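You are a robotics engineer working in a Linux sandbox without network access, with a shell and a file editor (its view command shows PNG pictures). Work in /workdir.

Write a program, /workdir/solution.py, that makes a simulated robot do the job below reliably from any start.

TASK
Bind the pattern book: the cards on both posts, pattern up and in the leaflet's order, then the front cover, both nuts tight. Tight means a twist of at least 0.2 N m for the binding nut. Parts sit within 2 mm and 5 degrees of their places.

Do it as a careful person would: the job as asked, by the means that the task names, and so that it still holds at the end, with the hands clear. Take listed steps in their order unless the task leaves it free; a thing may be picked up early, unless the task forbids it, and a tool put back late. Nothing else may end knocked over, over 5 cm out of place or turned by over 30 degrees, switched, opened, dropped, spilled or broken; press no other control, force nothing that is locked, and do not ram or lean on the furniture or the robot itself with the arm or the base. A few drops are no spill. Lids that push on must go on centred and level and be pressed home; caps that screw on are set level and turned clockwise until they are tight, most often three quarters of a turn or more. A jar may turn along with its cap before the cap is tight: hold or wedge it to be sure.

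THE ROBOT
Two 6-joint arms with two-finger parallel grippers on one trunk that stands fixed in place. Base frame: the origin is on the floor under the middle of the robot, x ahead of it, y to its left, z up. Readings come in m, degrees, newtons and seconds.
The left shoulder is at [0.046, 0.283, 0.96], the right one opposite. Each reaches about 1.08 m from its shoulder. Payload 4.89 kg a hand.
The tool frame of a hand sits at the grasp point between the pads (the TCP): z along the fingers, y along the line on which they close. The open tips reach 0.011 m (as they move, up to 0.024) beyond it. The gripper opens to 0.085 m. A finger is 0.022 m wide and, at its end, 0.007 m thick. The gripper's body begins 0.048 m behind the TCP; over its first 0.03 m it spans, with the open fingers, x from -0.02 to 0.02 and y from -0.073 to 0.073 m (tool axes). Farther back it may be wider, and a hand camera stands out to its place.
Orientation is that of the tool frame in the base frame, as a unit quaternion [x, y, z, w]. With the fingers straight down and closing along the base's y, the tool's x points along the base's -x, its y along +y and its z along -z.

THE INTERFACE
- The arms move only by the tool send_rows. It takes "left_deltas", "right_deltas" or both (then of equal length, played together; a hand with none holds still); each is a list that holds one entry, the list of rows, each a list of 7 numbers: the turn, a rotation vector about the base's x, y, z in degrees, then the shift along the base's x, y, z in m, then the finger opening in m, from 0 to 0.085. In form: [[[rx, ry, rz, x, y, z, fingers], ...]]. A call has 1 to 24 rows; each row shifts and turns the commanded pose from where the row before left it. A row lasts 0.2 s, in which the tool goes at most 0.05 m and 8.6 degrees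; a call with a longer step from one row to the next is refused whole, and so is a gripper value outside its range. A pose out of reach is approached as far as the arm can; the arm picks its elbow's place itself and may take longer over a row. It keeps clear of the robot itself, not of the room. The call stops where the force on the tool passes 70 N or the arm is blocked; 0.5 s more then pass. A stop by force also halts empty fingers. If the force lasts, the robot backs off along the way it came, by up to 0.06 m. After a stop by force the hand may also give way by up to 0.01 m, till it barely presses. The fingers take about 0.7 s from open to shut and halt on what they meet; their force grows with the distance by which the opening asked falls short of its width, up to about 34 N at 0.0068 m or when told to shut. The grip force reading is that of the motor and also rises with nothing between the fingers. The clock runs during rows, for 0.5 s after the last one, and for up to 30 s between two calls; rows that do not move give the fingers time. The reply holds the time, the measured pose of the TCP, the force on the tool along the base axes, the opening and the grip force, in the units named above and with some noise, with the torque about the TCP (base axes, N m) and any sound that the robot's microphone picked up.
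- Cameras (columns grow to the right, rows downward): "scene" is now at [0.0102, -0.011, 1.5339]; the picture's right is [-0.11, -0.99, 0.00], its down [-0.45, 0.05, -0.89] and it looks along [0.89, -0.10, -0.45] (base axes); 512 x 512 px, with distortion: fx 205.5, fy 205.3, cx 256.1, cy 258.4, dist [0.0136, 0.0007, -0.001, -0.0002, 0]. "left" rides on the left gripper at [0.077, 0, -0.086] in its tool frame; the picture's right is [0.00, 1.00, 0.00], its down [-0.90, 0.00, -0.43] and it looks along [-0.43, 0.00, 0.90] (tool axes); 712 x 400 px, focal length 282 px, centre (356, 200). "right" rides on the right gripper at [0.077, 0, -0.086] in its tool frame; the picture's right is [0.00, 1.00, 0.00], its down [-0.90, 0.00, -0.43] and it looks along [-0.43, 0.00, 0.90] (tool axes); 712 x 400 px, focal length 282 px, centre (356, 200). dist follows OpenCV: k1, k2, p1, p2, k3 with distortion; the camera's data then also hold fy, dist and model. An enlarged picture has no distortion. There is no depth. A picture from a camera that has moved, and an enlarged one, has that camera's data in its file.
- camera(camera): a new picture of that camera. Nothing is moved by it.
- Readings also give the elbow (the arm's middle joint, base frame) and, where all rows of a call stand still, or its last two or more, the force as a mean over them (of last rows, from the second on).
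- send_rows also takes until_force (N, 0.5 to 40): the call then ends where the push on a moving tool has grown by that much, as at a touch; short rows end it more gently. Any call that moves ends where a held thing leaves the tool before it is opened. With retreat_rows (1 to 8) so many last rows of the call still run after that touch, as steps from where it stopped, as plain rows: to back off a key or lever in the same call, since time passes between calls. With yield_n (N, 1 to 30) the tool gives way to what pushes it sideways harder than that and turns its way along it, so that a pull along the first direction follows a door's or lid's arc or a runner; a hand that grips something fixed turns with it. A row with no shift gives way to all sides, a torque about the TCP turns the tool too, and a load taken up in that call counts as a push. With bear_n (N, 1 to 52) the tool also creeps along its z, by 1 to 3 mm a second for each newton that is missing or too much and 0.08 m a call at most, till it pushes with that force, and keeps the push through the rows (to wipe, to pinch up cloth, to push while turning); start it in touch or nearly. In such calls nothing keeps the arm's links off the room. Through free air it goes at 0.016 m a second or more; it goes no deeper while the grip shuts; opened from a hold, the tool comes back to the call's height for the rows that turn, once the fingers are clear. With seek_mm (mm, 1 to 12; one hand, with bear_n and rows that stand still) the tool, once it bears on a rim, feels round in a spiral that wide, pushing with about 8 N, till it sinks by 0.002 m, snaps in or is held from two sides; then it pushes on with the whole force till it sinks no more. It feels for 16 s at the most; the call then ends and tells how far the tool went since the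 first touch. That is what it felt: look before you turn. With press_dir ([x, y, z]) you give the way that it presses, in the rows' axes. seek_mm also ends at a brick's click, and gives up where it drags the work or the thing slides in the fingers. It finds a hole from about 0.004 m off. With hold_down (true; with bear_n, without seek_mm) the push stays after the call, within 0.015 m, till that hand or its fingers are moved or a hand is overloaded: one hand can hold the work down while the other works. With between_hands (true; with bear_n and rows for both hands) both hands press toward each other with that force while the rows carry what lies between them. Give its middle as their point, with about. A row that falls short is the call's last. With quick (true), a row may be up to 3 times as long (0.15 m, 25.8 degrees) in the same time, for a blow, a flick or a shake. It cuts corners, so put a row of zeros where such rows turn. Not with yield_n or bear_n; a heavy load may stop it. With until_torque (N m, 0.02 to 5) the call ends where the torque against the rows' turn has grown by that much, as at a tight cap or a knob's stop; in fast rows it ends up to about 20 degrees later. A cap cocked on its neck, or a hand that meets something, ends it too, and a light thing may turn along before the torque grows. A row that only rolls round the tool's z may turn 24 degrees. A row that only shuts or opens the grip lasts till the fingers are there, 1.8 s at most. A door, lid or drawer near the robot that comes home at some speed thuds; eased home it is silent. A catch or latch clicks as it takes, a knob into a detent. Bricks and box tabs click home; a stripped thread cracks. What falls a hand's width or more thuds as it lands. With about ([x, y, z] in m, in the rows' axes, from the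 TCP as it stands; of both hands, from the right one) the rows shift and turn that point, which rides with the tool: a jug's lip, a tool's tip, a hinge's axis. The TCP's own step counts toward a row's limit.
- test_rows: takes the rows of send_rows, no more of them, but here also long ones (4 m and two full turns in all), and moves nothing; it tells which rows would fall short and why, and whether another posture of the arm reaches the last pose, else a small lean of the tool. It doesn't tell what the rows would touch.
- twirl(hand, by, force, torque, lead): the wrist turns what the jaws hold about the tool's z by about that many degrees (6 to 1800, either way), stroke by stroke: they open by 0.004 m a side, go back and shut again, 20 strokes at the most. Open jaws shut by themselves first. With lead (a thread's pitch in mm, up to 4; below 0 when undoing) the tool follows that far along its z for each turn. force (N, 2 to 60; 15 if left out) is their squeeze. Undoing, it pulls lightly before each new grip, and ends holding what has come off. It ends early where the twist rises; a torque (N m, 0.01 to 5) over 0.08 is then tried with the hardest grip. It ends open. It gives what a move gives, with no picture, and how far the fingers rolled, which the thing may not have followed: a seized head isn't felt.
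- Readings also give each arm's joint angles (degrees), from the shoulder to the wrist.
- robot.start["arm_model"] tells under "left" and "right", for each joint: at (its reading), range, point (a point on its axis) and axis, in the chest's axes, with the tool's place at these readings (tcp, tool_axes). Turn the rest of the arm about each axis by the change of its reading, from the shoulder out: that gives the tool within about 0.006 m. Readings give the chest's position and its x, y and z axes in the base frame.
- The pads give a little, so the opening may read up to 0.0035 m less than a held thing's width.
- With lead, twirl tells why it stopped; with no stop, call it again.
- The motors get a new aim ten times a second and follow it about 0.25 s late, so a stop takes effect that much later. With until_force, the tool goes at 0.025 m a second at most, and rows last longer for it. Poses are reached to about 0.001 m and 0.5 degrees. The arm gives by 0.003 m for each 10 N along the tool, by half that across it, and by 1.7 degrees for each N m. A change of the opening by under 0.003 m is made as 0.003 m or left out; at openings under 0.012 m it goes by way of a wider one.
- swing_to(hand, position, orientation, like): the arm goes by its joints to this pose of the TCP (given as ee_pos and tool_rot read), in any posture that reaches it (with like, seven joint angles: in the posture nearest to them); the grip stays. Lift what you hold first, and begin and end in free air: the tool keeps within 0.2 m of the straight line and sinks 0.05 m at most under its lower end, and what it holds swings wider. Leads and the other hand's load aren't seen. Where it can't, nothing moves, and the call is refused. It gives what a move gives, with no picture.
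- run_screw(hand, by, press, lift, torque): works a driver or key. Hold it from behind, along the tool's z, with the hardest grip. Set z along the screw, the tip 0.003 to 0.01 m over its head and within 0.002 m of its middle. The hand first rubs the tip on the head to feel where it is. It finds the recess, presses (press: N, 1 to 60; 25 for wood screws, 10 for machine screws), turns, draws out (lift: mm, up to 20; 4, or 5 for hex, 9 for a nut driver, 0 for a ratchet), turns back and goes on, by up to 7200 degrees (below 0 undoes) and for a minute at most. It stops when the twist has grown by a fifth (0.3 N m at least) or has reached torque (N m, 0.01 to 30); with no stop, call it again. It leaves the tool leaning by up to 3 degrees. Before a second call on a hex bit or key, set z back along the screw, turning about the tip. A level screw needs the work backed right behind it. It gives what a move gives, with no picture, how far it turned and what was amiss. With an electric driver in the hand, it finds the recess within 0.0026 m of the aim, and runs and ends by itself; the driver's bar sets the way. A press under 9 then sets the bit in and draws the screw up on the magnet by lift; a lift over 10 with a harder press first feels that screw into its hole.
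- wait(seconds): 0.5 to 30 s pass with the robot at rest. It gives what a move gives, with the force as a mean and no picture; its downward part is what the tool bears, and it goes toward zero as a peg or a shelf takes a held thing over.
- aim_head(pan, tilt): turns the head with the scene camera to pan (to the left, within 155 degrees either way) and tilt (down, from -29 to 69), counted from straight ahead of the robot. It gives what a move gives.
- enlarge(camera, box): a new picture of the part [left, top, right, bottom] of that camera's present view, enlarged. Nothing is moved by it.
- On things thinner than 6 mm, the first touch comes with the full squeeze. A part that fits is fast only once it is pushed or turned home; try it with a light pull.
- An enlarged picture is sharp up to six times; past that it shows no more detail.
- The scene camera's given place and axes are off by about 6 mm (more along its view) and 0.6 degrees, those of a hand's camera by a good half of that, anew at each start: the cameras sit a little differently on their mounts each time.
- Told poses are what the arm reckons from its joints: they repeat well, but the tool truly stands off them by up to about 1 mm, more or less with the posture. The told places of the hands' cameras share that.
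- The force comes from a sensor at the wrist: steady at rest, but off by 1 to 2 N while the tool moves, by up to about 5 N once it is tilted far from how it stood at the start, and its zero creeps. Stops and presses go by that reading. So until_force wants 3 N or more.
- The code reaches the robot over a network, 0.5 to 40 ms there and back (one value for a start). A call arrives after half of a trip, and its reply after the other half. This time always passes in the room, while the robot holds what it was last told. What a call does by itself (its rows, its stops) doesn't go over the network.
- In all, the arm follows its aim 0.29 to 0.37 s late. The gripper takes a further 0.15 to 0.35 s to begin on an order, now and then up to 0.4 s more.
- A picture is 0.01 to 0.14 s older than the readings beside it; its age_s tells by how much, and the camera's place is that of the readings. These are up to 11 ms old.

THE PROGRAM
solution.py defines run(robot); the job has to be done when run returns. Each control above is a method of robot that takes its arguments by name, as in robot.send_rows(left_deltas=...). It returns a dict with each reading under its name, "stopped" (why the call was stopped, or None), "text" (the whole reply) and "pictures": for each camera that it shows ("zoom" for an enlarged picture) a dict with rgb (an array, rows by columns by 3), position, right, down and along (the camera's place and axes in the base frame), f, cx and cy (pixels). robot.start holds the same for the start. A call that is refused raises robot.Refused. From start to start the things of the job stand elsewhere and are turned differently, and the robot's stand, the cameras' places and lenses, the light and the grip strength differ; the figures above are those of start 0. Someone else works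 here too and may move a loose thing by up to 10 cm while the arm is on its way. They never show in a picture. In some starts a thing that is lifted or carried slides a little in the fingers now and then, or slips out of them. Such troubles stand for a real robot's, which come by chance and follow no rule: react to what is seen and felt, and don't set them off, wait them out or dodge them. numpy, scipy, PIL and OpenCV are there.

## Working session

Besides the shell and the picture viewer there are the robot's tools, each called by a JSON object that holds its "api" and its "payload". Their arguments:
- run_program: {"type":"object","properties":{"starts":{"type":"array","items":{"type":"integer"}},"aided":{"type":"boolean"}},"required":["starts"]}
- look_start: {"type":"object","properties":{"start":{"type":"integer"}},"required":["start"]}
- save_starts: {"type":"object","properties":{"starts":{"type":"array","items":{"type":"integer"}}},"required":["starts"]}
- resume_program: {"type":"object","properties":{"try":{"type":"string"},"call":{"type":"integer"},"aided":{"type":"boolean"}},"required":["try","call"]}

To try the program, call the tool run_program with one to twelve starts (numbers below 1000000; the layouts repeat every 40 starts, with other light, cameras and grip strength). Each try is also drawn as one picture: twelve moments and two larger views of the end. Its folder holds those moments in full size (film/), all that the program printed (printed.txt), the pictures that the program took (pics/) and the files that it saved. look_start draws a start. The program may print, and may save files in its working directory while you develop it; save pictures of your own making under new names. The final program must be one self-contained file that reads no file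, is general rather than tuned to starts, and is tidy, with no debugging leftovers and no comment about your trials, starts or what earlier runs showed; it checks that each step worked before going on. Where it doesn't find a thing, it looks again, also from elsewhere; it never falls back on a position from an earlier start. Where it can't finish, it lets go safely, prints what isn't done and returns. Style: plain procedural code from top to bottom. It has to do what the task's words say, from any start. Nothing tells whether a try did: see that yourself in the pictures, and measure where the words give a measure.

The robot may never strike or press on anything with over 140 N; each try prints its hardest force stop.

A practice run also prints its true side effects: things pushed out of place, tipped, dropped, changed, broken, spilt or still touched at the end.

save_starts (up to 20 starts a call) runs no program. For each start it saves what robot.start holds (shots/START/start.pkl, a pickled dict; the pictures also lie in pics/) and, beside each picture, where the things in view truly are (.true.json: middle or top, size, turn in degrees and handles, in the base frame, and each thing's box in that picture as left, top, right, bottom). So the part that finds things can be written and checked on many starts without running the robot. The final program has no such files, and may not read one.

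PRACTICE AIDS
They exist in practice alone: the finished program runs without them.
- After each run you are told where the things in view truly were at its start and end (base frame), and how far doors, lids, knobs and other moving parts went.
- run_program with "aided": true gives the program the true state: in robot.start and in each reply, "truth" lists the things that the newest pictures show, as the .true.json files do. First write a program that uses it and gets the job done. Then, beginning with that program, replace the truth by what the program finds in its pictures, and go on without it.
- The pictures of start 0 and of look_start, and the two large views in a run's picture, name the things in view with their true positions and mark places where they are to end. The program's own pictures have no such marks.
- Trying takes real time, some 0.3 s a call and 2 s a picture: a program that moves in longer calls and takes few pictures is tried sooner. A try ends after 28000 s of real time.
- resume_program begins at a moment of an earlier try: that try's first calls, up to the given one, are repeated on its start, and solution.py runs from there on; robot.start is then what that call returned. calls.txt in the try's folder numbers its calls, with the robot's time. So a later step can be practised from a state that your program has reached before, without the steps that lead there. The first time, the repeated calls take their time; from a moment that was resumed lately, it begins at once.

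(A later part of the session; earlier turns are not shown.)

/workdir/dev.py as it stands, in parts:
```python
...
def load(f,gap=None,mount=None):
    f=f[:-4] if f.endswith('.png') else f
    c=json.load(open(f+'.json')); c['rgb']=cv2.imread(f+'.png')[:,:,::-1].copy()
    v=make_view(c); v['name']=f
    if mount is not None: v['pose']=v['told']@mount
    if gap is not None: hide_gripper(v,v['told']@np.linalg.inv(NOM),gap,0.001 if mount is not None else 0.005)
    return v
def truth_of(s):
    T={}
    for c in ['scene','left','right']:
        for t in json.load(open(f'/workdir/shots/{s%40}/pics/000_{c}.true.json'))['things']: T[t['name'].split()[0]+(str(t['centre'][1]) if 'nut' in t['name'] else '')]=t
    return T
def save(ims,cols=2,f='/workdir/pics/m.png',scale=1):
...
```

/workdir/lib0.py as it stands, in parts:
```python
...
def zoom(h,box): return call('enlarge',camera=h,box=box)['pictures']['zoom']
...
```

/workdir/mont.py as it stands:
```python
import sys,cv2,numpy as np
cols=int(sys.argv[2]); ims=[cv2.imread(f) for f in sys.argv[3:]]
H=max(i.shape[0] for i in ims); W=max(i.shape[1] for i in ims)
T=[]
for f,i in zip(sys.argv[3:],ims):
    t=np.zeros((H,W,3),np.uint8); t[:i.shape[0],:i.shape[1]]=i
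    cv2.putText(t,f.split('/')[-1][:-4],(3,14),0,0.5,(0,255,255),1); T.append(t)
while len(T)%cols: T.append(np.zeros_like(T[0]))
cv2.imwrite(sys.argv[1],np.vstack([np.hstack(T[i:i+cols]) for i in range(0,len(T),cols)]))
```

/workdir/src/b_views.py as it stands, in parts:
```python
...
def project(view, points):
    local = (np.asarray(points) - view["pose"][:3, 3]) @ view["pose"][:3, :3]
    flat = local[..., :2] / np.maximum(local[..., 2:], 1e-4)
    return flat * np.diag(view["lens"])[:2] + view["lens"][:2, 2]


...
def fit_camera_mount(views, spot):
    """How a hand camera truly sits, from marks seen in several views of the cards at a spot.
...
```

```bash
cd /workdir && cat dev.py t1.py exp.py lib0.py elb.txt && cat exp_aided.py
```

```text
import glob,json,numpy as np,cv2,re,time
np.set_printoptions(precision=4,suppress=True,linewidth=170)
import os
def note(*a): print("     ",*a)
for f in sorted(glob.glob('/workdir/src/[a-d]_*.py')): exec(compile(open(f).read(),f,'exec'))
NOM=np.eye(4); NOM[:3,:3]=np.array([[0,1,0],[-0.9028,0,-0.43],[-0.43,0,0.9028]]).T; NOM[:3,3]=[0.077,0,-0.086]
def load(f,gap=None,mount=None):
    f=f[:-4] if f.endswith('.png') else f
    c=json.load(open(f+'.json')); c['rgb']=cv2.imread(f+'.png')[:,:,::-1].copy()
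    v=make_view(c); v['name']=f
    if mount is not None: v['pose']=v['told']@mount
    if gap is not None: hide_gripper(v,v['told']@np.linalg.inv(NOM),gap,0.001 if mount is not None else 0.005)
    return v
def truth_of(s):
    T={}
    for c in ['scene','left','right']:
        for t in json.load(open(f'/workdir/shots/{s%40}/pics/000_{c}.true.json'))['things']: T[t['name'].split()[0]+(str(t['centre'][1]) if 'nut' in t['name'] else '')]=t
    return T
def save(ims,cols=2,f='/workdir/pics/m.png',scale=1):
    H=max(i.shape[0] for i in ims); W=max(i.shape[1] for i in ims); T=[]
    for i in ims:
        t=np.zeros((H,W,3),np.uint8); t[:i.shape[0],:i.shape[1]]=i; T.append(t)
    while len(T)%cols: T.append(np.zeros_like(T[0]))
    m=np.vstack([np.hstack(T[i:i+cols]) for i in range(0,len(T),cols)])
    if scale!=1: m=cv2.resize(m,None,fx=scale,fy=scale,interpolation=cv2.INTER_AREA)
    cv2.imwrite(f,m[:,:,::-1])
from dev import *
import pickle
print('dist in hand cams:',sum('dist' in pickle.load(open(f'shots/{s}/start.pkl','rb'))['pictures'][h] for s in range(40) for h in SIDE), [pickle.load(open(f'shots/{s}/start.pkl','rb'))['pictures'][h]['f'] for s in range(12) for h in ('left','scene')])
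for s in (0,16,21,3):
    c=np.array(truth_of(s)['black']['centre'])+[0.05,0.165,0]
    for h in SIDE:
        fs=sorted(glob.glob(f'runs/008_start{s}/pics/*_{h}.png'))[1:]
        V=[load(f,0.085) for f in fs]
        for sub in ((0,1,2,3,4),(0,2,3),(0,1,4),(0,2,4)):
            t=time.time(); m,z=fit_camera_mount([V[i] for i in sub],c+[0,SIDE[h]*0.18,0.0])
            print(s,h,sub,(m[:3,3]*1000).round(1),Rotation.from_matrix(m[:3,:3]).as_rotvec(degrees=True).round(2),round(z,4),round(time.time()-t,1))
def run(robot):
    init(robot)
    c=np.array(truth('black')[0]['centre'])+[0.05,0.165,0]
    move('left',[0.5,0.45,1.0],step=0.045); move('right',[0.5,-0.45,1.0],step=0.045)
    call('aim_head',pan=0,tilt=40)
    p=robot.start['pictures']['scene']; w=p['f']*0.85
    call('enlarge',camera='scene',box=[p['cx']-w,p['cy']-w,p['cx']+w,p['cy']+w])
    for h,s in (('left',1),('right',-1)):
        for yaw,lean,out,dist,dy in ((-90,0,0,0.17,0.17),(0,0,0,0.28,0.27),(0,0,s*25,0.22,0.12),(0,-15,0,0.2,0.2),(90,-25,0,0.24,0.22))[::-1]:
            R=tool(-s*yaw,lean,out); aim=c+[0,s*dy,0]
            look=R@np.array([-0.26,0,0.966])
            p=aim-dist*look-R@np.array([0.077,0,-0.086])
            while elbow(h,p,R)<0.012: p[0]-=0.005
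            r=move(h,p,R,step=0.045)
            call('camera',camera=h)
        move(h,pose(h)[0]+[-0.05,0,0.1],tool(0),step=0.045)
        move(h,[0.5,s*0.45,1.0],tool(0),step=0.045)
import numpy as np, pickle, cv2
from scipy.spatial.transform import Rotation as Ro
np.set_printoptions(precision=4,suppress=True,linewidth=160)
S={}
def tool(yaw,lean=0,out=0):
    R0=np.diag([-1.,1,-1])
    return Ro.from_euler('z',yaw,degrees=True).as_matrix()@R0@Ro.from_euler('yx',[lean,out],degrees=True).as_matrix()
def call(name,**k):
    r=getattr(S['robot'],name)(**k)
    if 'left_ee_pos' in r: S['r']=r
    if r.get('stopped'): print('   stopped:',r['stopped'])
    return r
def pose(h):
    return np.array(S['r'][h+'_ee_pos']),Ro.from_quat(S['r'][h+'_tool_rot']).as_matrix()
def show(h,tag=''):
    p,R=pose(h); r=S['r']
    print(tag,'t',r['time'],p,'rv',Ro.from_matrix(R@np.diag([-1.,1,-1])).as_rotvec(degrees=True).round(2),'F',r[h+'_wrist_force'],'M',r[h+'_moment'],'gap',r[h+'_finger_gap'],r[h+'_grip_force'],'el',r[h+'_joint angles'][3])
def rows(h,rr,**k):
    return call('send_rows',**{h+'_deltas':[[list(map(float,x)) for x in rr]]},**k)
def move(h,p=None,R=None,g=None,step=0.03,still=0,**k):
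    p0,R0=pose(h)
    if g is not None: S[h]=g
    d=np.zeros(3) if p is None else np.array(p)-p0
    w=np.zeros(3) if R is None else Ro.from_matrix(R@R0.T).as_rotvec(degrees=True)
    n=int(max(1,np.ceil(np.linalg.norm(d)/step),np.ceil(np.linalg.norm(w)/7)))
    rr=[[*(w/n),*(d/n),S[h]]]*n+[[0]*6+[S[h]]]*still
    for i in range(0,len(rr),24): r=rows(h,rr[i:i+24],**k)
    return r
def shift(h,d,n=1,g=None,still=0,**k):
    if g is not None: S[h]=g
    return rows(h,[[0,0,0,*(np.array(d)/n),S[h]]]*n+[[0]*6+[S[h]]]*still,**k)
def grip(h,g): return shift(h,[0,0,0],g=g)
def zoom(h,box): return call('enlarge',camera=h,box=box)['pictures']['zoom']
def truth(name):
    return [t for t in S['truth'] if t['name'].startswith(name)]
def init(robot):
    S['robot']=robot; S['r']=robot.start; S['left']=S['right']=0.085
    S['truth']=robot.start.get('truth')
def elbow(hand,p,R):
    s=1 if hand=='left' else -1
    W=np.array(p)-0.242*R[:,2]-np.array([0.06,0.42*s,0.96])
    r=np.hypot(W[0],W[1]); a=np.arctan2(W[1],W[0])+s*np.arcsin(0.134/r)
    f=np.array([np.cos(a),np.sin(a),0]); n=np.array([-f[1],f[0],0])
    ax=np.cross(R[:,2],n); ax/=np.linalg.norm(ax)
    if ax@f<0: ax=-ax
    J=W-0.1*ax
    d=np.hypot(J@f,J[2])
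    return 0.817-d
LOG=open('log.txt','w')
SEEN={}
def log(*a): print(*a,file=LOG,flush=True)
_call=call
def call(name,**k):
    r=getattr(S['robot'],name)(**k)
    if 'left_ee_pos' in r: S['r']=r
    if r.get('stopped'): log('   stopped:',r['stopped'][:150])
    if 'sound' in r['text'] or 'heard' in r['text']: log('   ',r['text'].split('head pan')[-1])
    for t in r.get('truth') or []:
        key=t['name']
        if 'nut' in key:
            ks=[k for k in SEEN if 'nut' in k]
            d=[np.linalg.norm(np.array(SEEN[k]['centre'])-t['centre']) for k in ks]
            n=[x for x in r['truth'] if 'nut' in x['name']]
            key='nut%d'%n.index(t) if len(n)==2 else ks[int(np.argmin(d))] if ks else 'nut0'
        if key in SEEN and (np.abs(np.array(SEEN[key]['centre'])-t['centre']).max()>0.0015 or abs(SEEN[key]['tilt']-t['tilt'])>1):
            h=S.get('hand','left')
            log('      t',S['r']['time'],key,t['centre'],t['yaw'],t['tilt'],'rel',((np.array(t['centre'])-pose(h)[0])*1000).round(0),'gap',S['r'][h+'_finger_gap'])
            SEEN[key]=t
        SEEN.setdefault(key,t)
    return r
def show(h,tag=''):
    p,R=pose(h); r=S['r']
    log(tag,'t',r['time'],p,'F',r[h+'_wrist_force'],'M',r[h+'_moment'],'gap',r[h+'_finger_gap'],r[h+'_grip_force'],'el',r[h+'_joint angles'][3])
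def tip(g): return 0.024-0.0569+np.sqrt(0.0572**2-(g/2-0.006)**2)
def Rz(a): return Ro.from_euler('z',a,degrees=True).as_matrix()
def fine(h,p,R):
    move(h,p,R)
    for i in range(4):
        q,Q=pose(h)
        if np.abs(q-p)[:2].max()<0.0005: break
        move(h,q+0.6*(p-q),Q)
def grasp(c,yaw,h,flip,lean,e):
    R=Rz(yaw)@tool(flip,lean)
    t=c+Rz(yaw)@[e,0,-(0.009-0.011*np.sin(np.radians(abs(lean))))]
    return t-tip(0.056)*R[:,2],R
def plan(c,yaw,goal,gyaw,hands):
    best=None
    for h in hands:
        flip=180 if h=='right' else 0
        for lean in range(-25,26,5):
            for e in (-.02,-.01,0,.01,.02):
                m=min(elbow(h,*grasp(x,y,h,flip,lean,e)) for x,y in ((c,yaw),(c+[0,0,.06],yaw),(goal,gyaw),(np.array([*goal[:2],0.826]),gyaw)))
                cost=abs(lean)+400*abs(e)-m
                if m>0.005 and (best is None or cost<best[0]): best=(cost,h,flip,lean,e)
    return best
def use(h,b):
    o='left' if h=='right' else 'right'
    if S.get('hand')==o:
        move(o,[0.6,0.45 if o=='left' else -0.45,0.92],step=0.045)
    S['hand']=h
def carry(nm,goal,pl,b,release):
    _,h,flip,lean,e=pl
    use(h,b)
    t=SEEN[nm]; c=np.array([*t['centre'][:2],t['foot_top_z'][1]])
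    p,R=grasp(c,t['yaw'],h,flip,lean,e)
    log(nm,pl)
    move(h,p+[-0.01,0,0.07],R,g=0.066,step=0.045)
    call('camera',camera=h)
    if SEEN[nm] is not t and np.abs(np.array(SEEN[nm]['centre'])-t['centre']).max()>0.002: log('MOVED'); return False
    fine(h,p+[0,0,0.02],R)
    move(h,p,R,step=0.003,until_force=4)
    grip(h,0.052); show(h,' gripped')
    for i in range(3): shift(h,[0,0,0.02],n=1)
    q,R=grasp(np.array([*goal[:2],0.826]),-90,h,flip,lean,e)
    p=pose(h)[0]
    for i in range(4):
        move(h,p+(q-p)*(i+1)/4,R)
        if S['r'][h+'_finger_gap']<0.054: log('LOST'); call('camera',camera=h); return False
    q,R=grasp(np.array([*goal[:2],0.812]),-90,h,flip,lean,e)
    fine(h,q,R)
    q,R=grasp(np.array([*goal[:2],release]),-90,h,flip,lean,e)
    move(h,q,R,step=0.003,until_force=6); show(h,' down')
    grip(h,0.066)
    shift(h,[0,0,0.05],n=3)
    return True
def nut(key,post,b):
    best=None
    for h in ('left','right'):
        s=1 if h=='left' else -1
        rad=np.degrees(np.arctan2(post[1]-0.42*s,post[0]-0.06))
        for lean in (0,10,15,20,25):
            m=min(elbow(h,np.array([*post,0.795])-0.024*tool(rad+a,-lean)[:,2],tool(rad+a,-lean)) for a in (-50,0,50))
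            if m>0.006 and (best is None or lean-m<best[0]): best=(lean-m,h,lean,rad)
    log(key,best)
    _,h,lean,rad=best
    use(h,b)
    up=0.002+0.011*np.sin(np.radians(lean))
    def at(xy,z,a):
        R=tool(rad+a,-lean); return np.array([*xy,z+up])-0.024*R[:,2],R
    p,R=at(SEEN[key]['centre'][:2],0.753,0)
    move(h,p+[0,0,0.08],R,g=0.04,step=0.045)
    call('camera',camera=h)
    p,R=at(SEEN[key]['centre'][:2],0.753,0)
    fine(h,p+[0,0,0.025],R)
    move(h,p,R,step=0.003,until_force=4)
    grip(h,0.022); show(h,' gripped')
    for i in range(3): shift(h,[0,0,0.022],n=1)
    p=pose(h)[0]; q,R=at(post,0.818,0)
    for i in range(3):
        move(h,p+(q-p)*(i+1)/3,R)
        if S['r'][h+'_finger_gap']<0.024: log('LOST'); call('camera',camera=h); return False
    fine(h,*at(post,0.809,0))
    zoom(h,[276,190,436,280])
    shift(h,[0,0,-0.018],n=18,until_force=3); show(h,' touch')
    z=(pose(h)[0]+0.024*pose(h)[1][:,2])[2]-up
    log('  z',z)
    a=0; total=0
    for k in range(30):
        n=int((a+50)/7)+1; prev=at(post,z,a); rr=[]
        for i in range(n):
            cur=at(post,z-(a+50)/360*0.001*(i+1)/n,a-(a+50)*(i+1)/n)
            rr.append([0,0,-(a+50)/n,*(cur[0]-prev[0]),S[h]]); prev=cur
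        R0=pose(h)[1]
        r=rows(h,rr,until_torque=0.15)
        did=-Ro.from_matrix(pose(h)[1]@R0.T).as_rotvec(degrees=True)[2]; total+=did; z=max(0.7903,z-did/360*0.001)
        show(h,'  stroke %d %.0f'%(k,total))
        if r['stopped']:
            grip(h,0)
            for i in range(12):
                prev=at(post,z,a-did); did+=3; cur=at(post,z,a-did)
                rows(h,[[0,0,-3,*(cur[0]-prev[0]),0],[0]*7,[0]*7]); show(h,'  tight')
                if S['r'][h+'_moment'][2]>0.28 or a-did<-55: break
            if S['r'][h+'_moment'][2]>0.28: break
        grip(h,0.036); a=50
        move(h,*at(post,z,a)); move(h,*at(post,z,a))
        grip(h,0.022)
    zoom(h,[276,190,436,280])
    grip(h,0.04); shift(h,[0,0,0.04],n=2)
    return True
def run(robot):
    init(robot)
    move('left',[0.5,0.45,1.0],step=0.045); move('right',[0.5,-0.45,1.0],step=0.045)
    call('aim_head',pan=0,tilt=38); call('enlarge',camera='scene',box=[128,128,384,384])
    k=np.array(SEEN['black pattern card']['centre']); b=k+[0.07,0.165,0]; k[2]=0.764
    top=0.765
    for nm in ['black','purple','blue','green','yellow','orange','red','front']:
        nm=[x for x in SEEN if x.startswith(nm)][0]
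        th=SEEN[nm]['size'][2]
        for attempt in range(4):
            t=SEEN[nm]; c=np.array([*t['centre'][:2],t['foot_top_z'][1]])
            goal=np.array([b[0],b[1],top+th])
            pl=plan(c,t['yaw'],goal,-90,['left','right'])
            if t['tilt']>2 or c[2]<0.762: log('GIVE UP',t); call('enlarge',camera='scene',box=[186,180,316,310]); return
            if pl is None:
                pl=plan(c,t['yaw'],k,-90,['left','right'])
                carry(nm,k,pl,b,0.7645+th-0.003)
            elif carry(nm,goal,pl,b,top+0.0105): break
        top+=th
    for key,s in (('nut0',1),('nut1',-1)):
        for attempt in range(2):
            if nut(key,b[:2]+[0.016,0.042*s],b): break
```

```bash
cd /workdir && ls runs/011_start0/pics && cat > t1.py <<'E'
from dev import *
for s in (0,16,21,19,12,35):
    c=np.array(truth_of(s)['black']['centre'])+[0.05,0.165,0]
    for h in SIDE:
        fs=sorted(glob.glob(f'runs/011_start{s}/pics/*_{h}.png'))[1:]
        V=[load(f,0.085) for f in fs]
        t=time.time(); print(s,h,len(V),end=' '); r=fit_camera_mount(V,c+[0,SIDE[h]*0.2,0.0])
        if r: print('         z',round(r[1],4),round(time.time()-t,1))
E
python3 t1.py; python3 mont.py pics/m.png 3 $(ls runs/011_start16/pics/*_left.png | tail -5) runs/011_start16/pics/*zoom.png
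```

```text
000_left.json
000_left.png
000_right.json
000_right.png
000_scene.json
000_scene.png
004_zoom.json
004_zoom.png
007_left.json
007_left.png
009_left.json
009_left.png
012_left.json
012_left.png
014_left.json
014_left.png
016_left.json
016_left.png
022_right.json
022_right.png
024_right.json
024_right.png
026_right.json
026_right.png
029_right.json
029_right.png
031_right.json
031_right.png
0 left 5       mount [ 0.47  2.4   2.47  0.08  0.16 -0.22  1.2 ] 886 1146 0.63
         z 0.7632 0.5
0 right 5       mount [-3.55  0.62 -0.95 -0.33  0.11  0.01  1.87] 820 1095 0.78
         z 0.7639 0.5
16 left 5       mount [ 0.49 -0.35 -1.9   0.28  0.2  -0.28  0.5 ] 1152 1383 0.4
         z 0.7625 0.6
16 right 5       mount [ 3.42  0.48 -3.9  -0.38  0.29  0.04  2.21] 815 998 0.44
         z 0.7642 0.7
21 left 5       mount [-1.21 -1.8  -3.34  0.06  0.09  0.12  0.45] 987 1202 0.39
         z 0.7624 0.8
21 right 5       mount [ 2.18  2.33  0.91  0.11 -0.09 -0.19  1.97] 810 1010 0.5
         z 0.764 0.7
19 left 5       mount [ 1.51 -2.85 -3.29 -0.51  0.07 -0.14  0.19] 573 702 0.46
         z 0.7622 0.6
19 right 5       mount [ 0.68  1.06  0.71 -0.33  0.03  0.22  1.5 ] 931 1146 0.44
         z 0.7635 0.8
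12 left 5       mount [ 0.28  1.16  2.34 -0.37 -0.24 -0.1   1.28] 725 1040 0.87
         z 0.7633 0.7
12 right 5       mount [-0.77 -0.01 -1.7  -0.45  0.47 -0.05  1.67] 837 1131 0.72
         z 0.7637 0.7
35 left 5       mount [ 0.6   0.88 -1.17 -0.12 -0.3  -0.48 -0.04] 731 913 0.48
         z 0.762 0.7
35 right 5       mount [-1.17  1.77  0.63  0.25  0.28 -0.35  1.4 ] 1024 1255 0.4
         z 0.7634 0.8
```

View /workdir/pics/m.png

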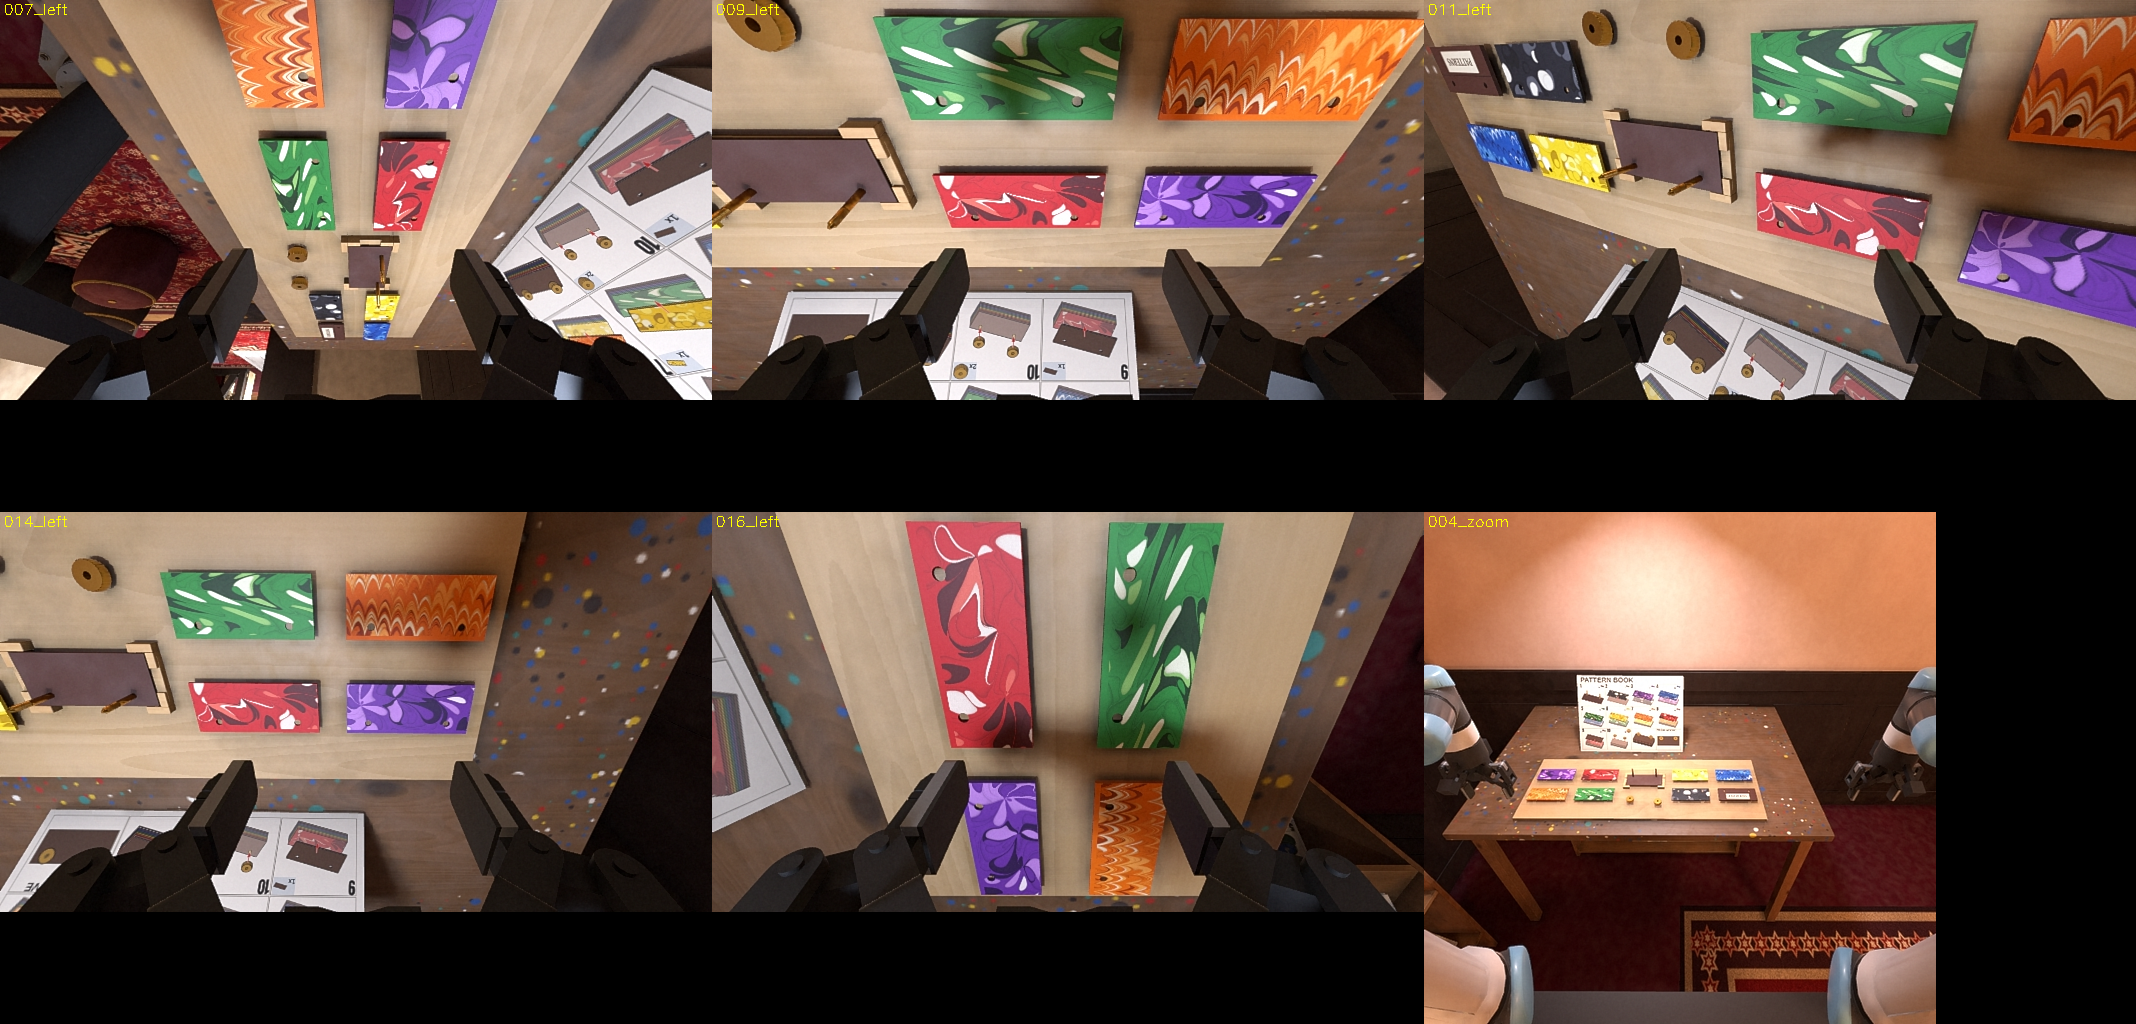

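```bash
cd /workdir && cat > t2.py <<'E'
from dev import *
ims=[]
for s in range(40):
    v=load(f'shots/{s}/pics/000_scene'); T=truth_of(s)
    c=np.array(T['black']['centre'])+[0.2,0.165,0.05]
    u=project(v,c).astype(int)
    im=cv2.getRectSubPix(v['rgb'],(190,140),(float(u[0]),float(u[1])))
    ims.append(im)
save(ims,8)
print([ (k,v['size'],v['centre'],v['tilt']) for k,v in truth_of(3).items() if 'lea' in v['name'] or 'inst' in v['name']])
E
python3 t2.py
```

```text
[]
```

View /workdir/pics/m.png

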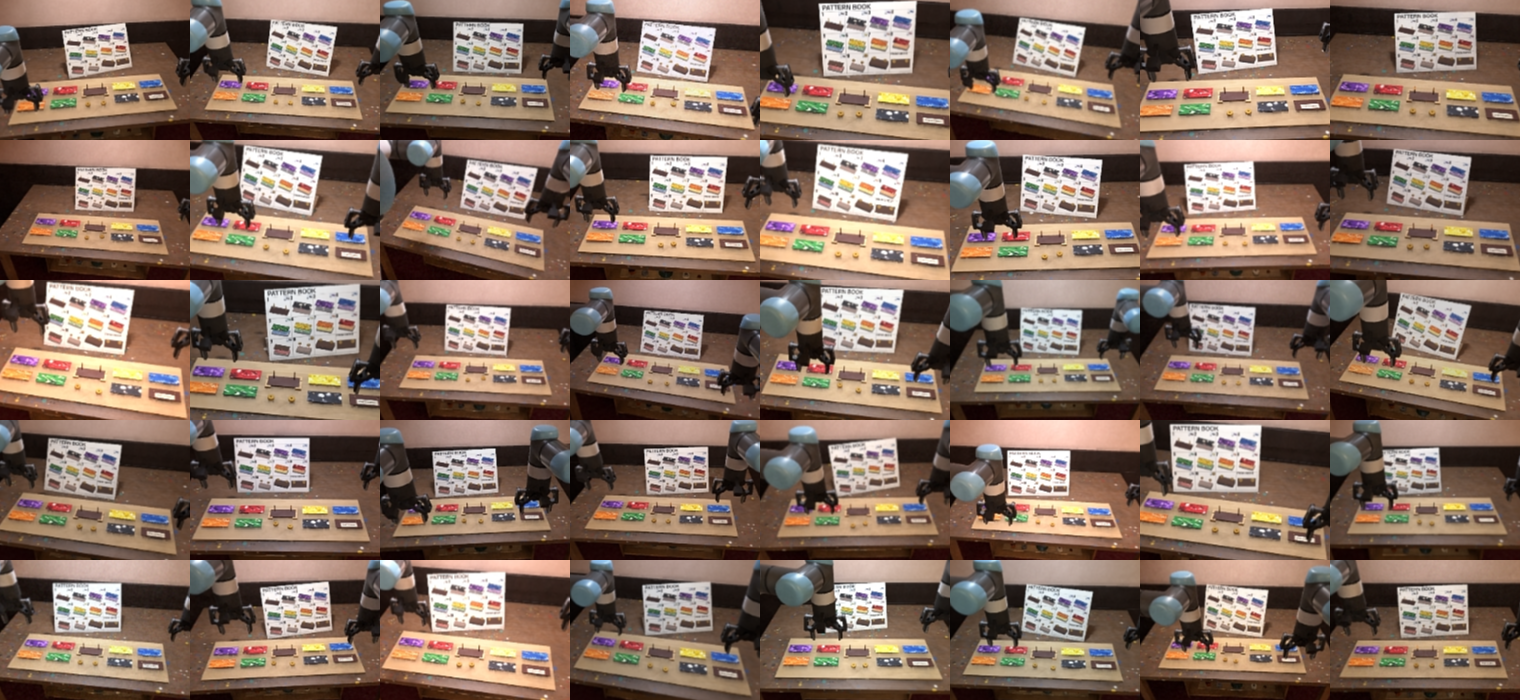

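```bash
cd /workdir && cat > t3.py <<'E'
from dev import *
def sheets_in(view):
    white = cv2.GaussianBlur(view["rgb"], (0, 0), 0.7).min(axis=2)
    for level in range(70, 250, 10):
        outlines, _ = cv2.findContours((white > level).astype(np.uint8), cv2.RETR_LIST, cv2.CHAIN_APPROX_SIMPLE)
        for outline in outlines:
            area = cv2.contourArea(outline)
            if area < 0.004 * white.size: continue
            hull = cv2.convexHull(outline)
            corners = cv2.approxPolyDP(hull, 0.03 * cv2.arcLength(hull, True), True)[:, 0]
            if len(corners) == 4 and 0.9 < area / cv2.contourArea(corners) < 1.06:
                yield level,np.roll(corners, -np.argmin(corners.sum(axis=1)), axis=0).astype(np.float32)
ims=[]
for f in sorted(glob.glob('runs/0[01][18]_start*/pics/*zoom.json')):
    v=load(f[:-5]); L=list(sheets_in(v)); print(f,v['lens'][0,0].round(),[l for l,c in L])
    if L:
        c=L[len(L)//2][1]
        ims.append(cv2.warpPerspective(v['rgb'],cv2.getPerspectiveTransform(c,np.float32([[0,0],[400,0],[400,300],[0,300]])),(400,300)))
save(ims[:12],4)
E
python3 t3.py
```

```text
runs/008_start0/pics/005_zoom.json 413.0 [90, 100, 110, 120, 130, 140, 150]
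runs/008_start0/pics/006_zoom.json 810.0 [70, 70, 70, 70, 80, 80, 80, 80, 90, 90, 100, 100, 110, 110, 120, 130, 140, 150]
runs/008_start16/pics/005_zoom.json 485.0 [70, 70, 80, 90, 100, 100, 100, 110, 110, 110, 110, 120, 120, 130, 140, 150, 160, 170, 180]
runs/008_start16/pics/006_zoom.json 952.0 [70, 70, 70, 80, 80, 80, 80, 80, 80, 80, 90, 90, 90, 90, 90, 90, 100, 100, 100, 100, 100, 100, 100, 100, 110, 110, 110, 110, 110, 120, 120, 120, 120, 130, 130, 130, 140, 140, 140, 150, 150, 160, 160, 170, 170, 180, 190, 200]
runs/008_start21/pics/006_zoom.json 377.0 [90, 100, 140, 150, 160, 170, 180]
runs/008_start21/pics/007_zoom.json 738.0 [70, 80, 80, 90, 90, 90, 100, 100, 100, 100, 120, 130, 130, 140, 140, 140, 150, 150, 160, 190]
runs/008_start3/pics/005_zoom.json 447.0 [70, 100, 100, 110, 110, 120, 130, 140, 150, 160, 170, 180, 190, 200]
runs/008_start3/pics/006_zoom.json 877.0 [70, 70, 70, 70, 80, 80, 80, 80, 80, 90, 90, 90, 90, 90, 100, 100, 100, 100, 110, 110, 110, 110, 110, 120, 120, 120, 120, 120, 120, 130, 130, 130, 130, 130, 140, 140, 140, 150, 160, 170, 180]
runs/011_start0/pics/004_zoom.json 304.0 [70, 130, 140, 150, 160, 170, 180]
runs/011_start12/pics/004_zoom.json 304.0 [70, 70, 80, 80, 90, 110, 110, 120, 120, 130, 130, 140, 140, 150, 160, 170, 180, 190, 200, 210, 220]
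runs/011_start16/pics/004_zoom.json 304.0 [70, 70, 70, 80, 80, 100, 110, 110, 120, 120, 130, 140, 150, 160, 170, 180, 190, 200, 210, 220, 240]
runs/011_start19/pics/004_zoom.json 304.0 [70, 70, 70, 90, 100, 100, 100, 110, 110, 120, 130, 140, 150, 160, 170, 180]
runs/011_start21/pics/005_zoom.json 304.0 [110, 120, 160, 170, 180, 190]
runs/011_start35/pics/004_zoom.json 304.0 [90, 130, 140, 150, 160, 170, 180]
```

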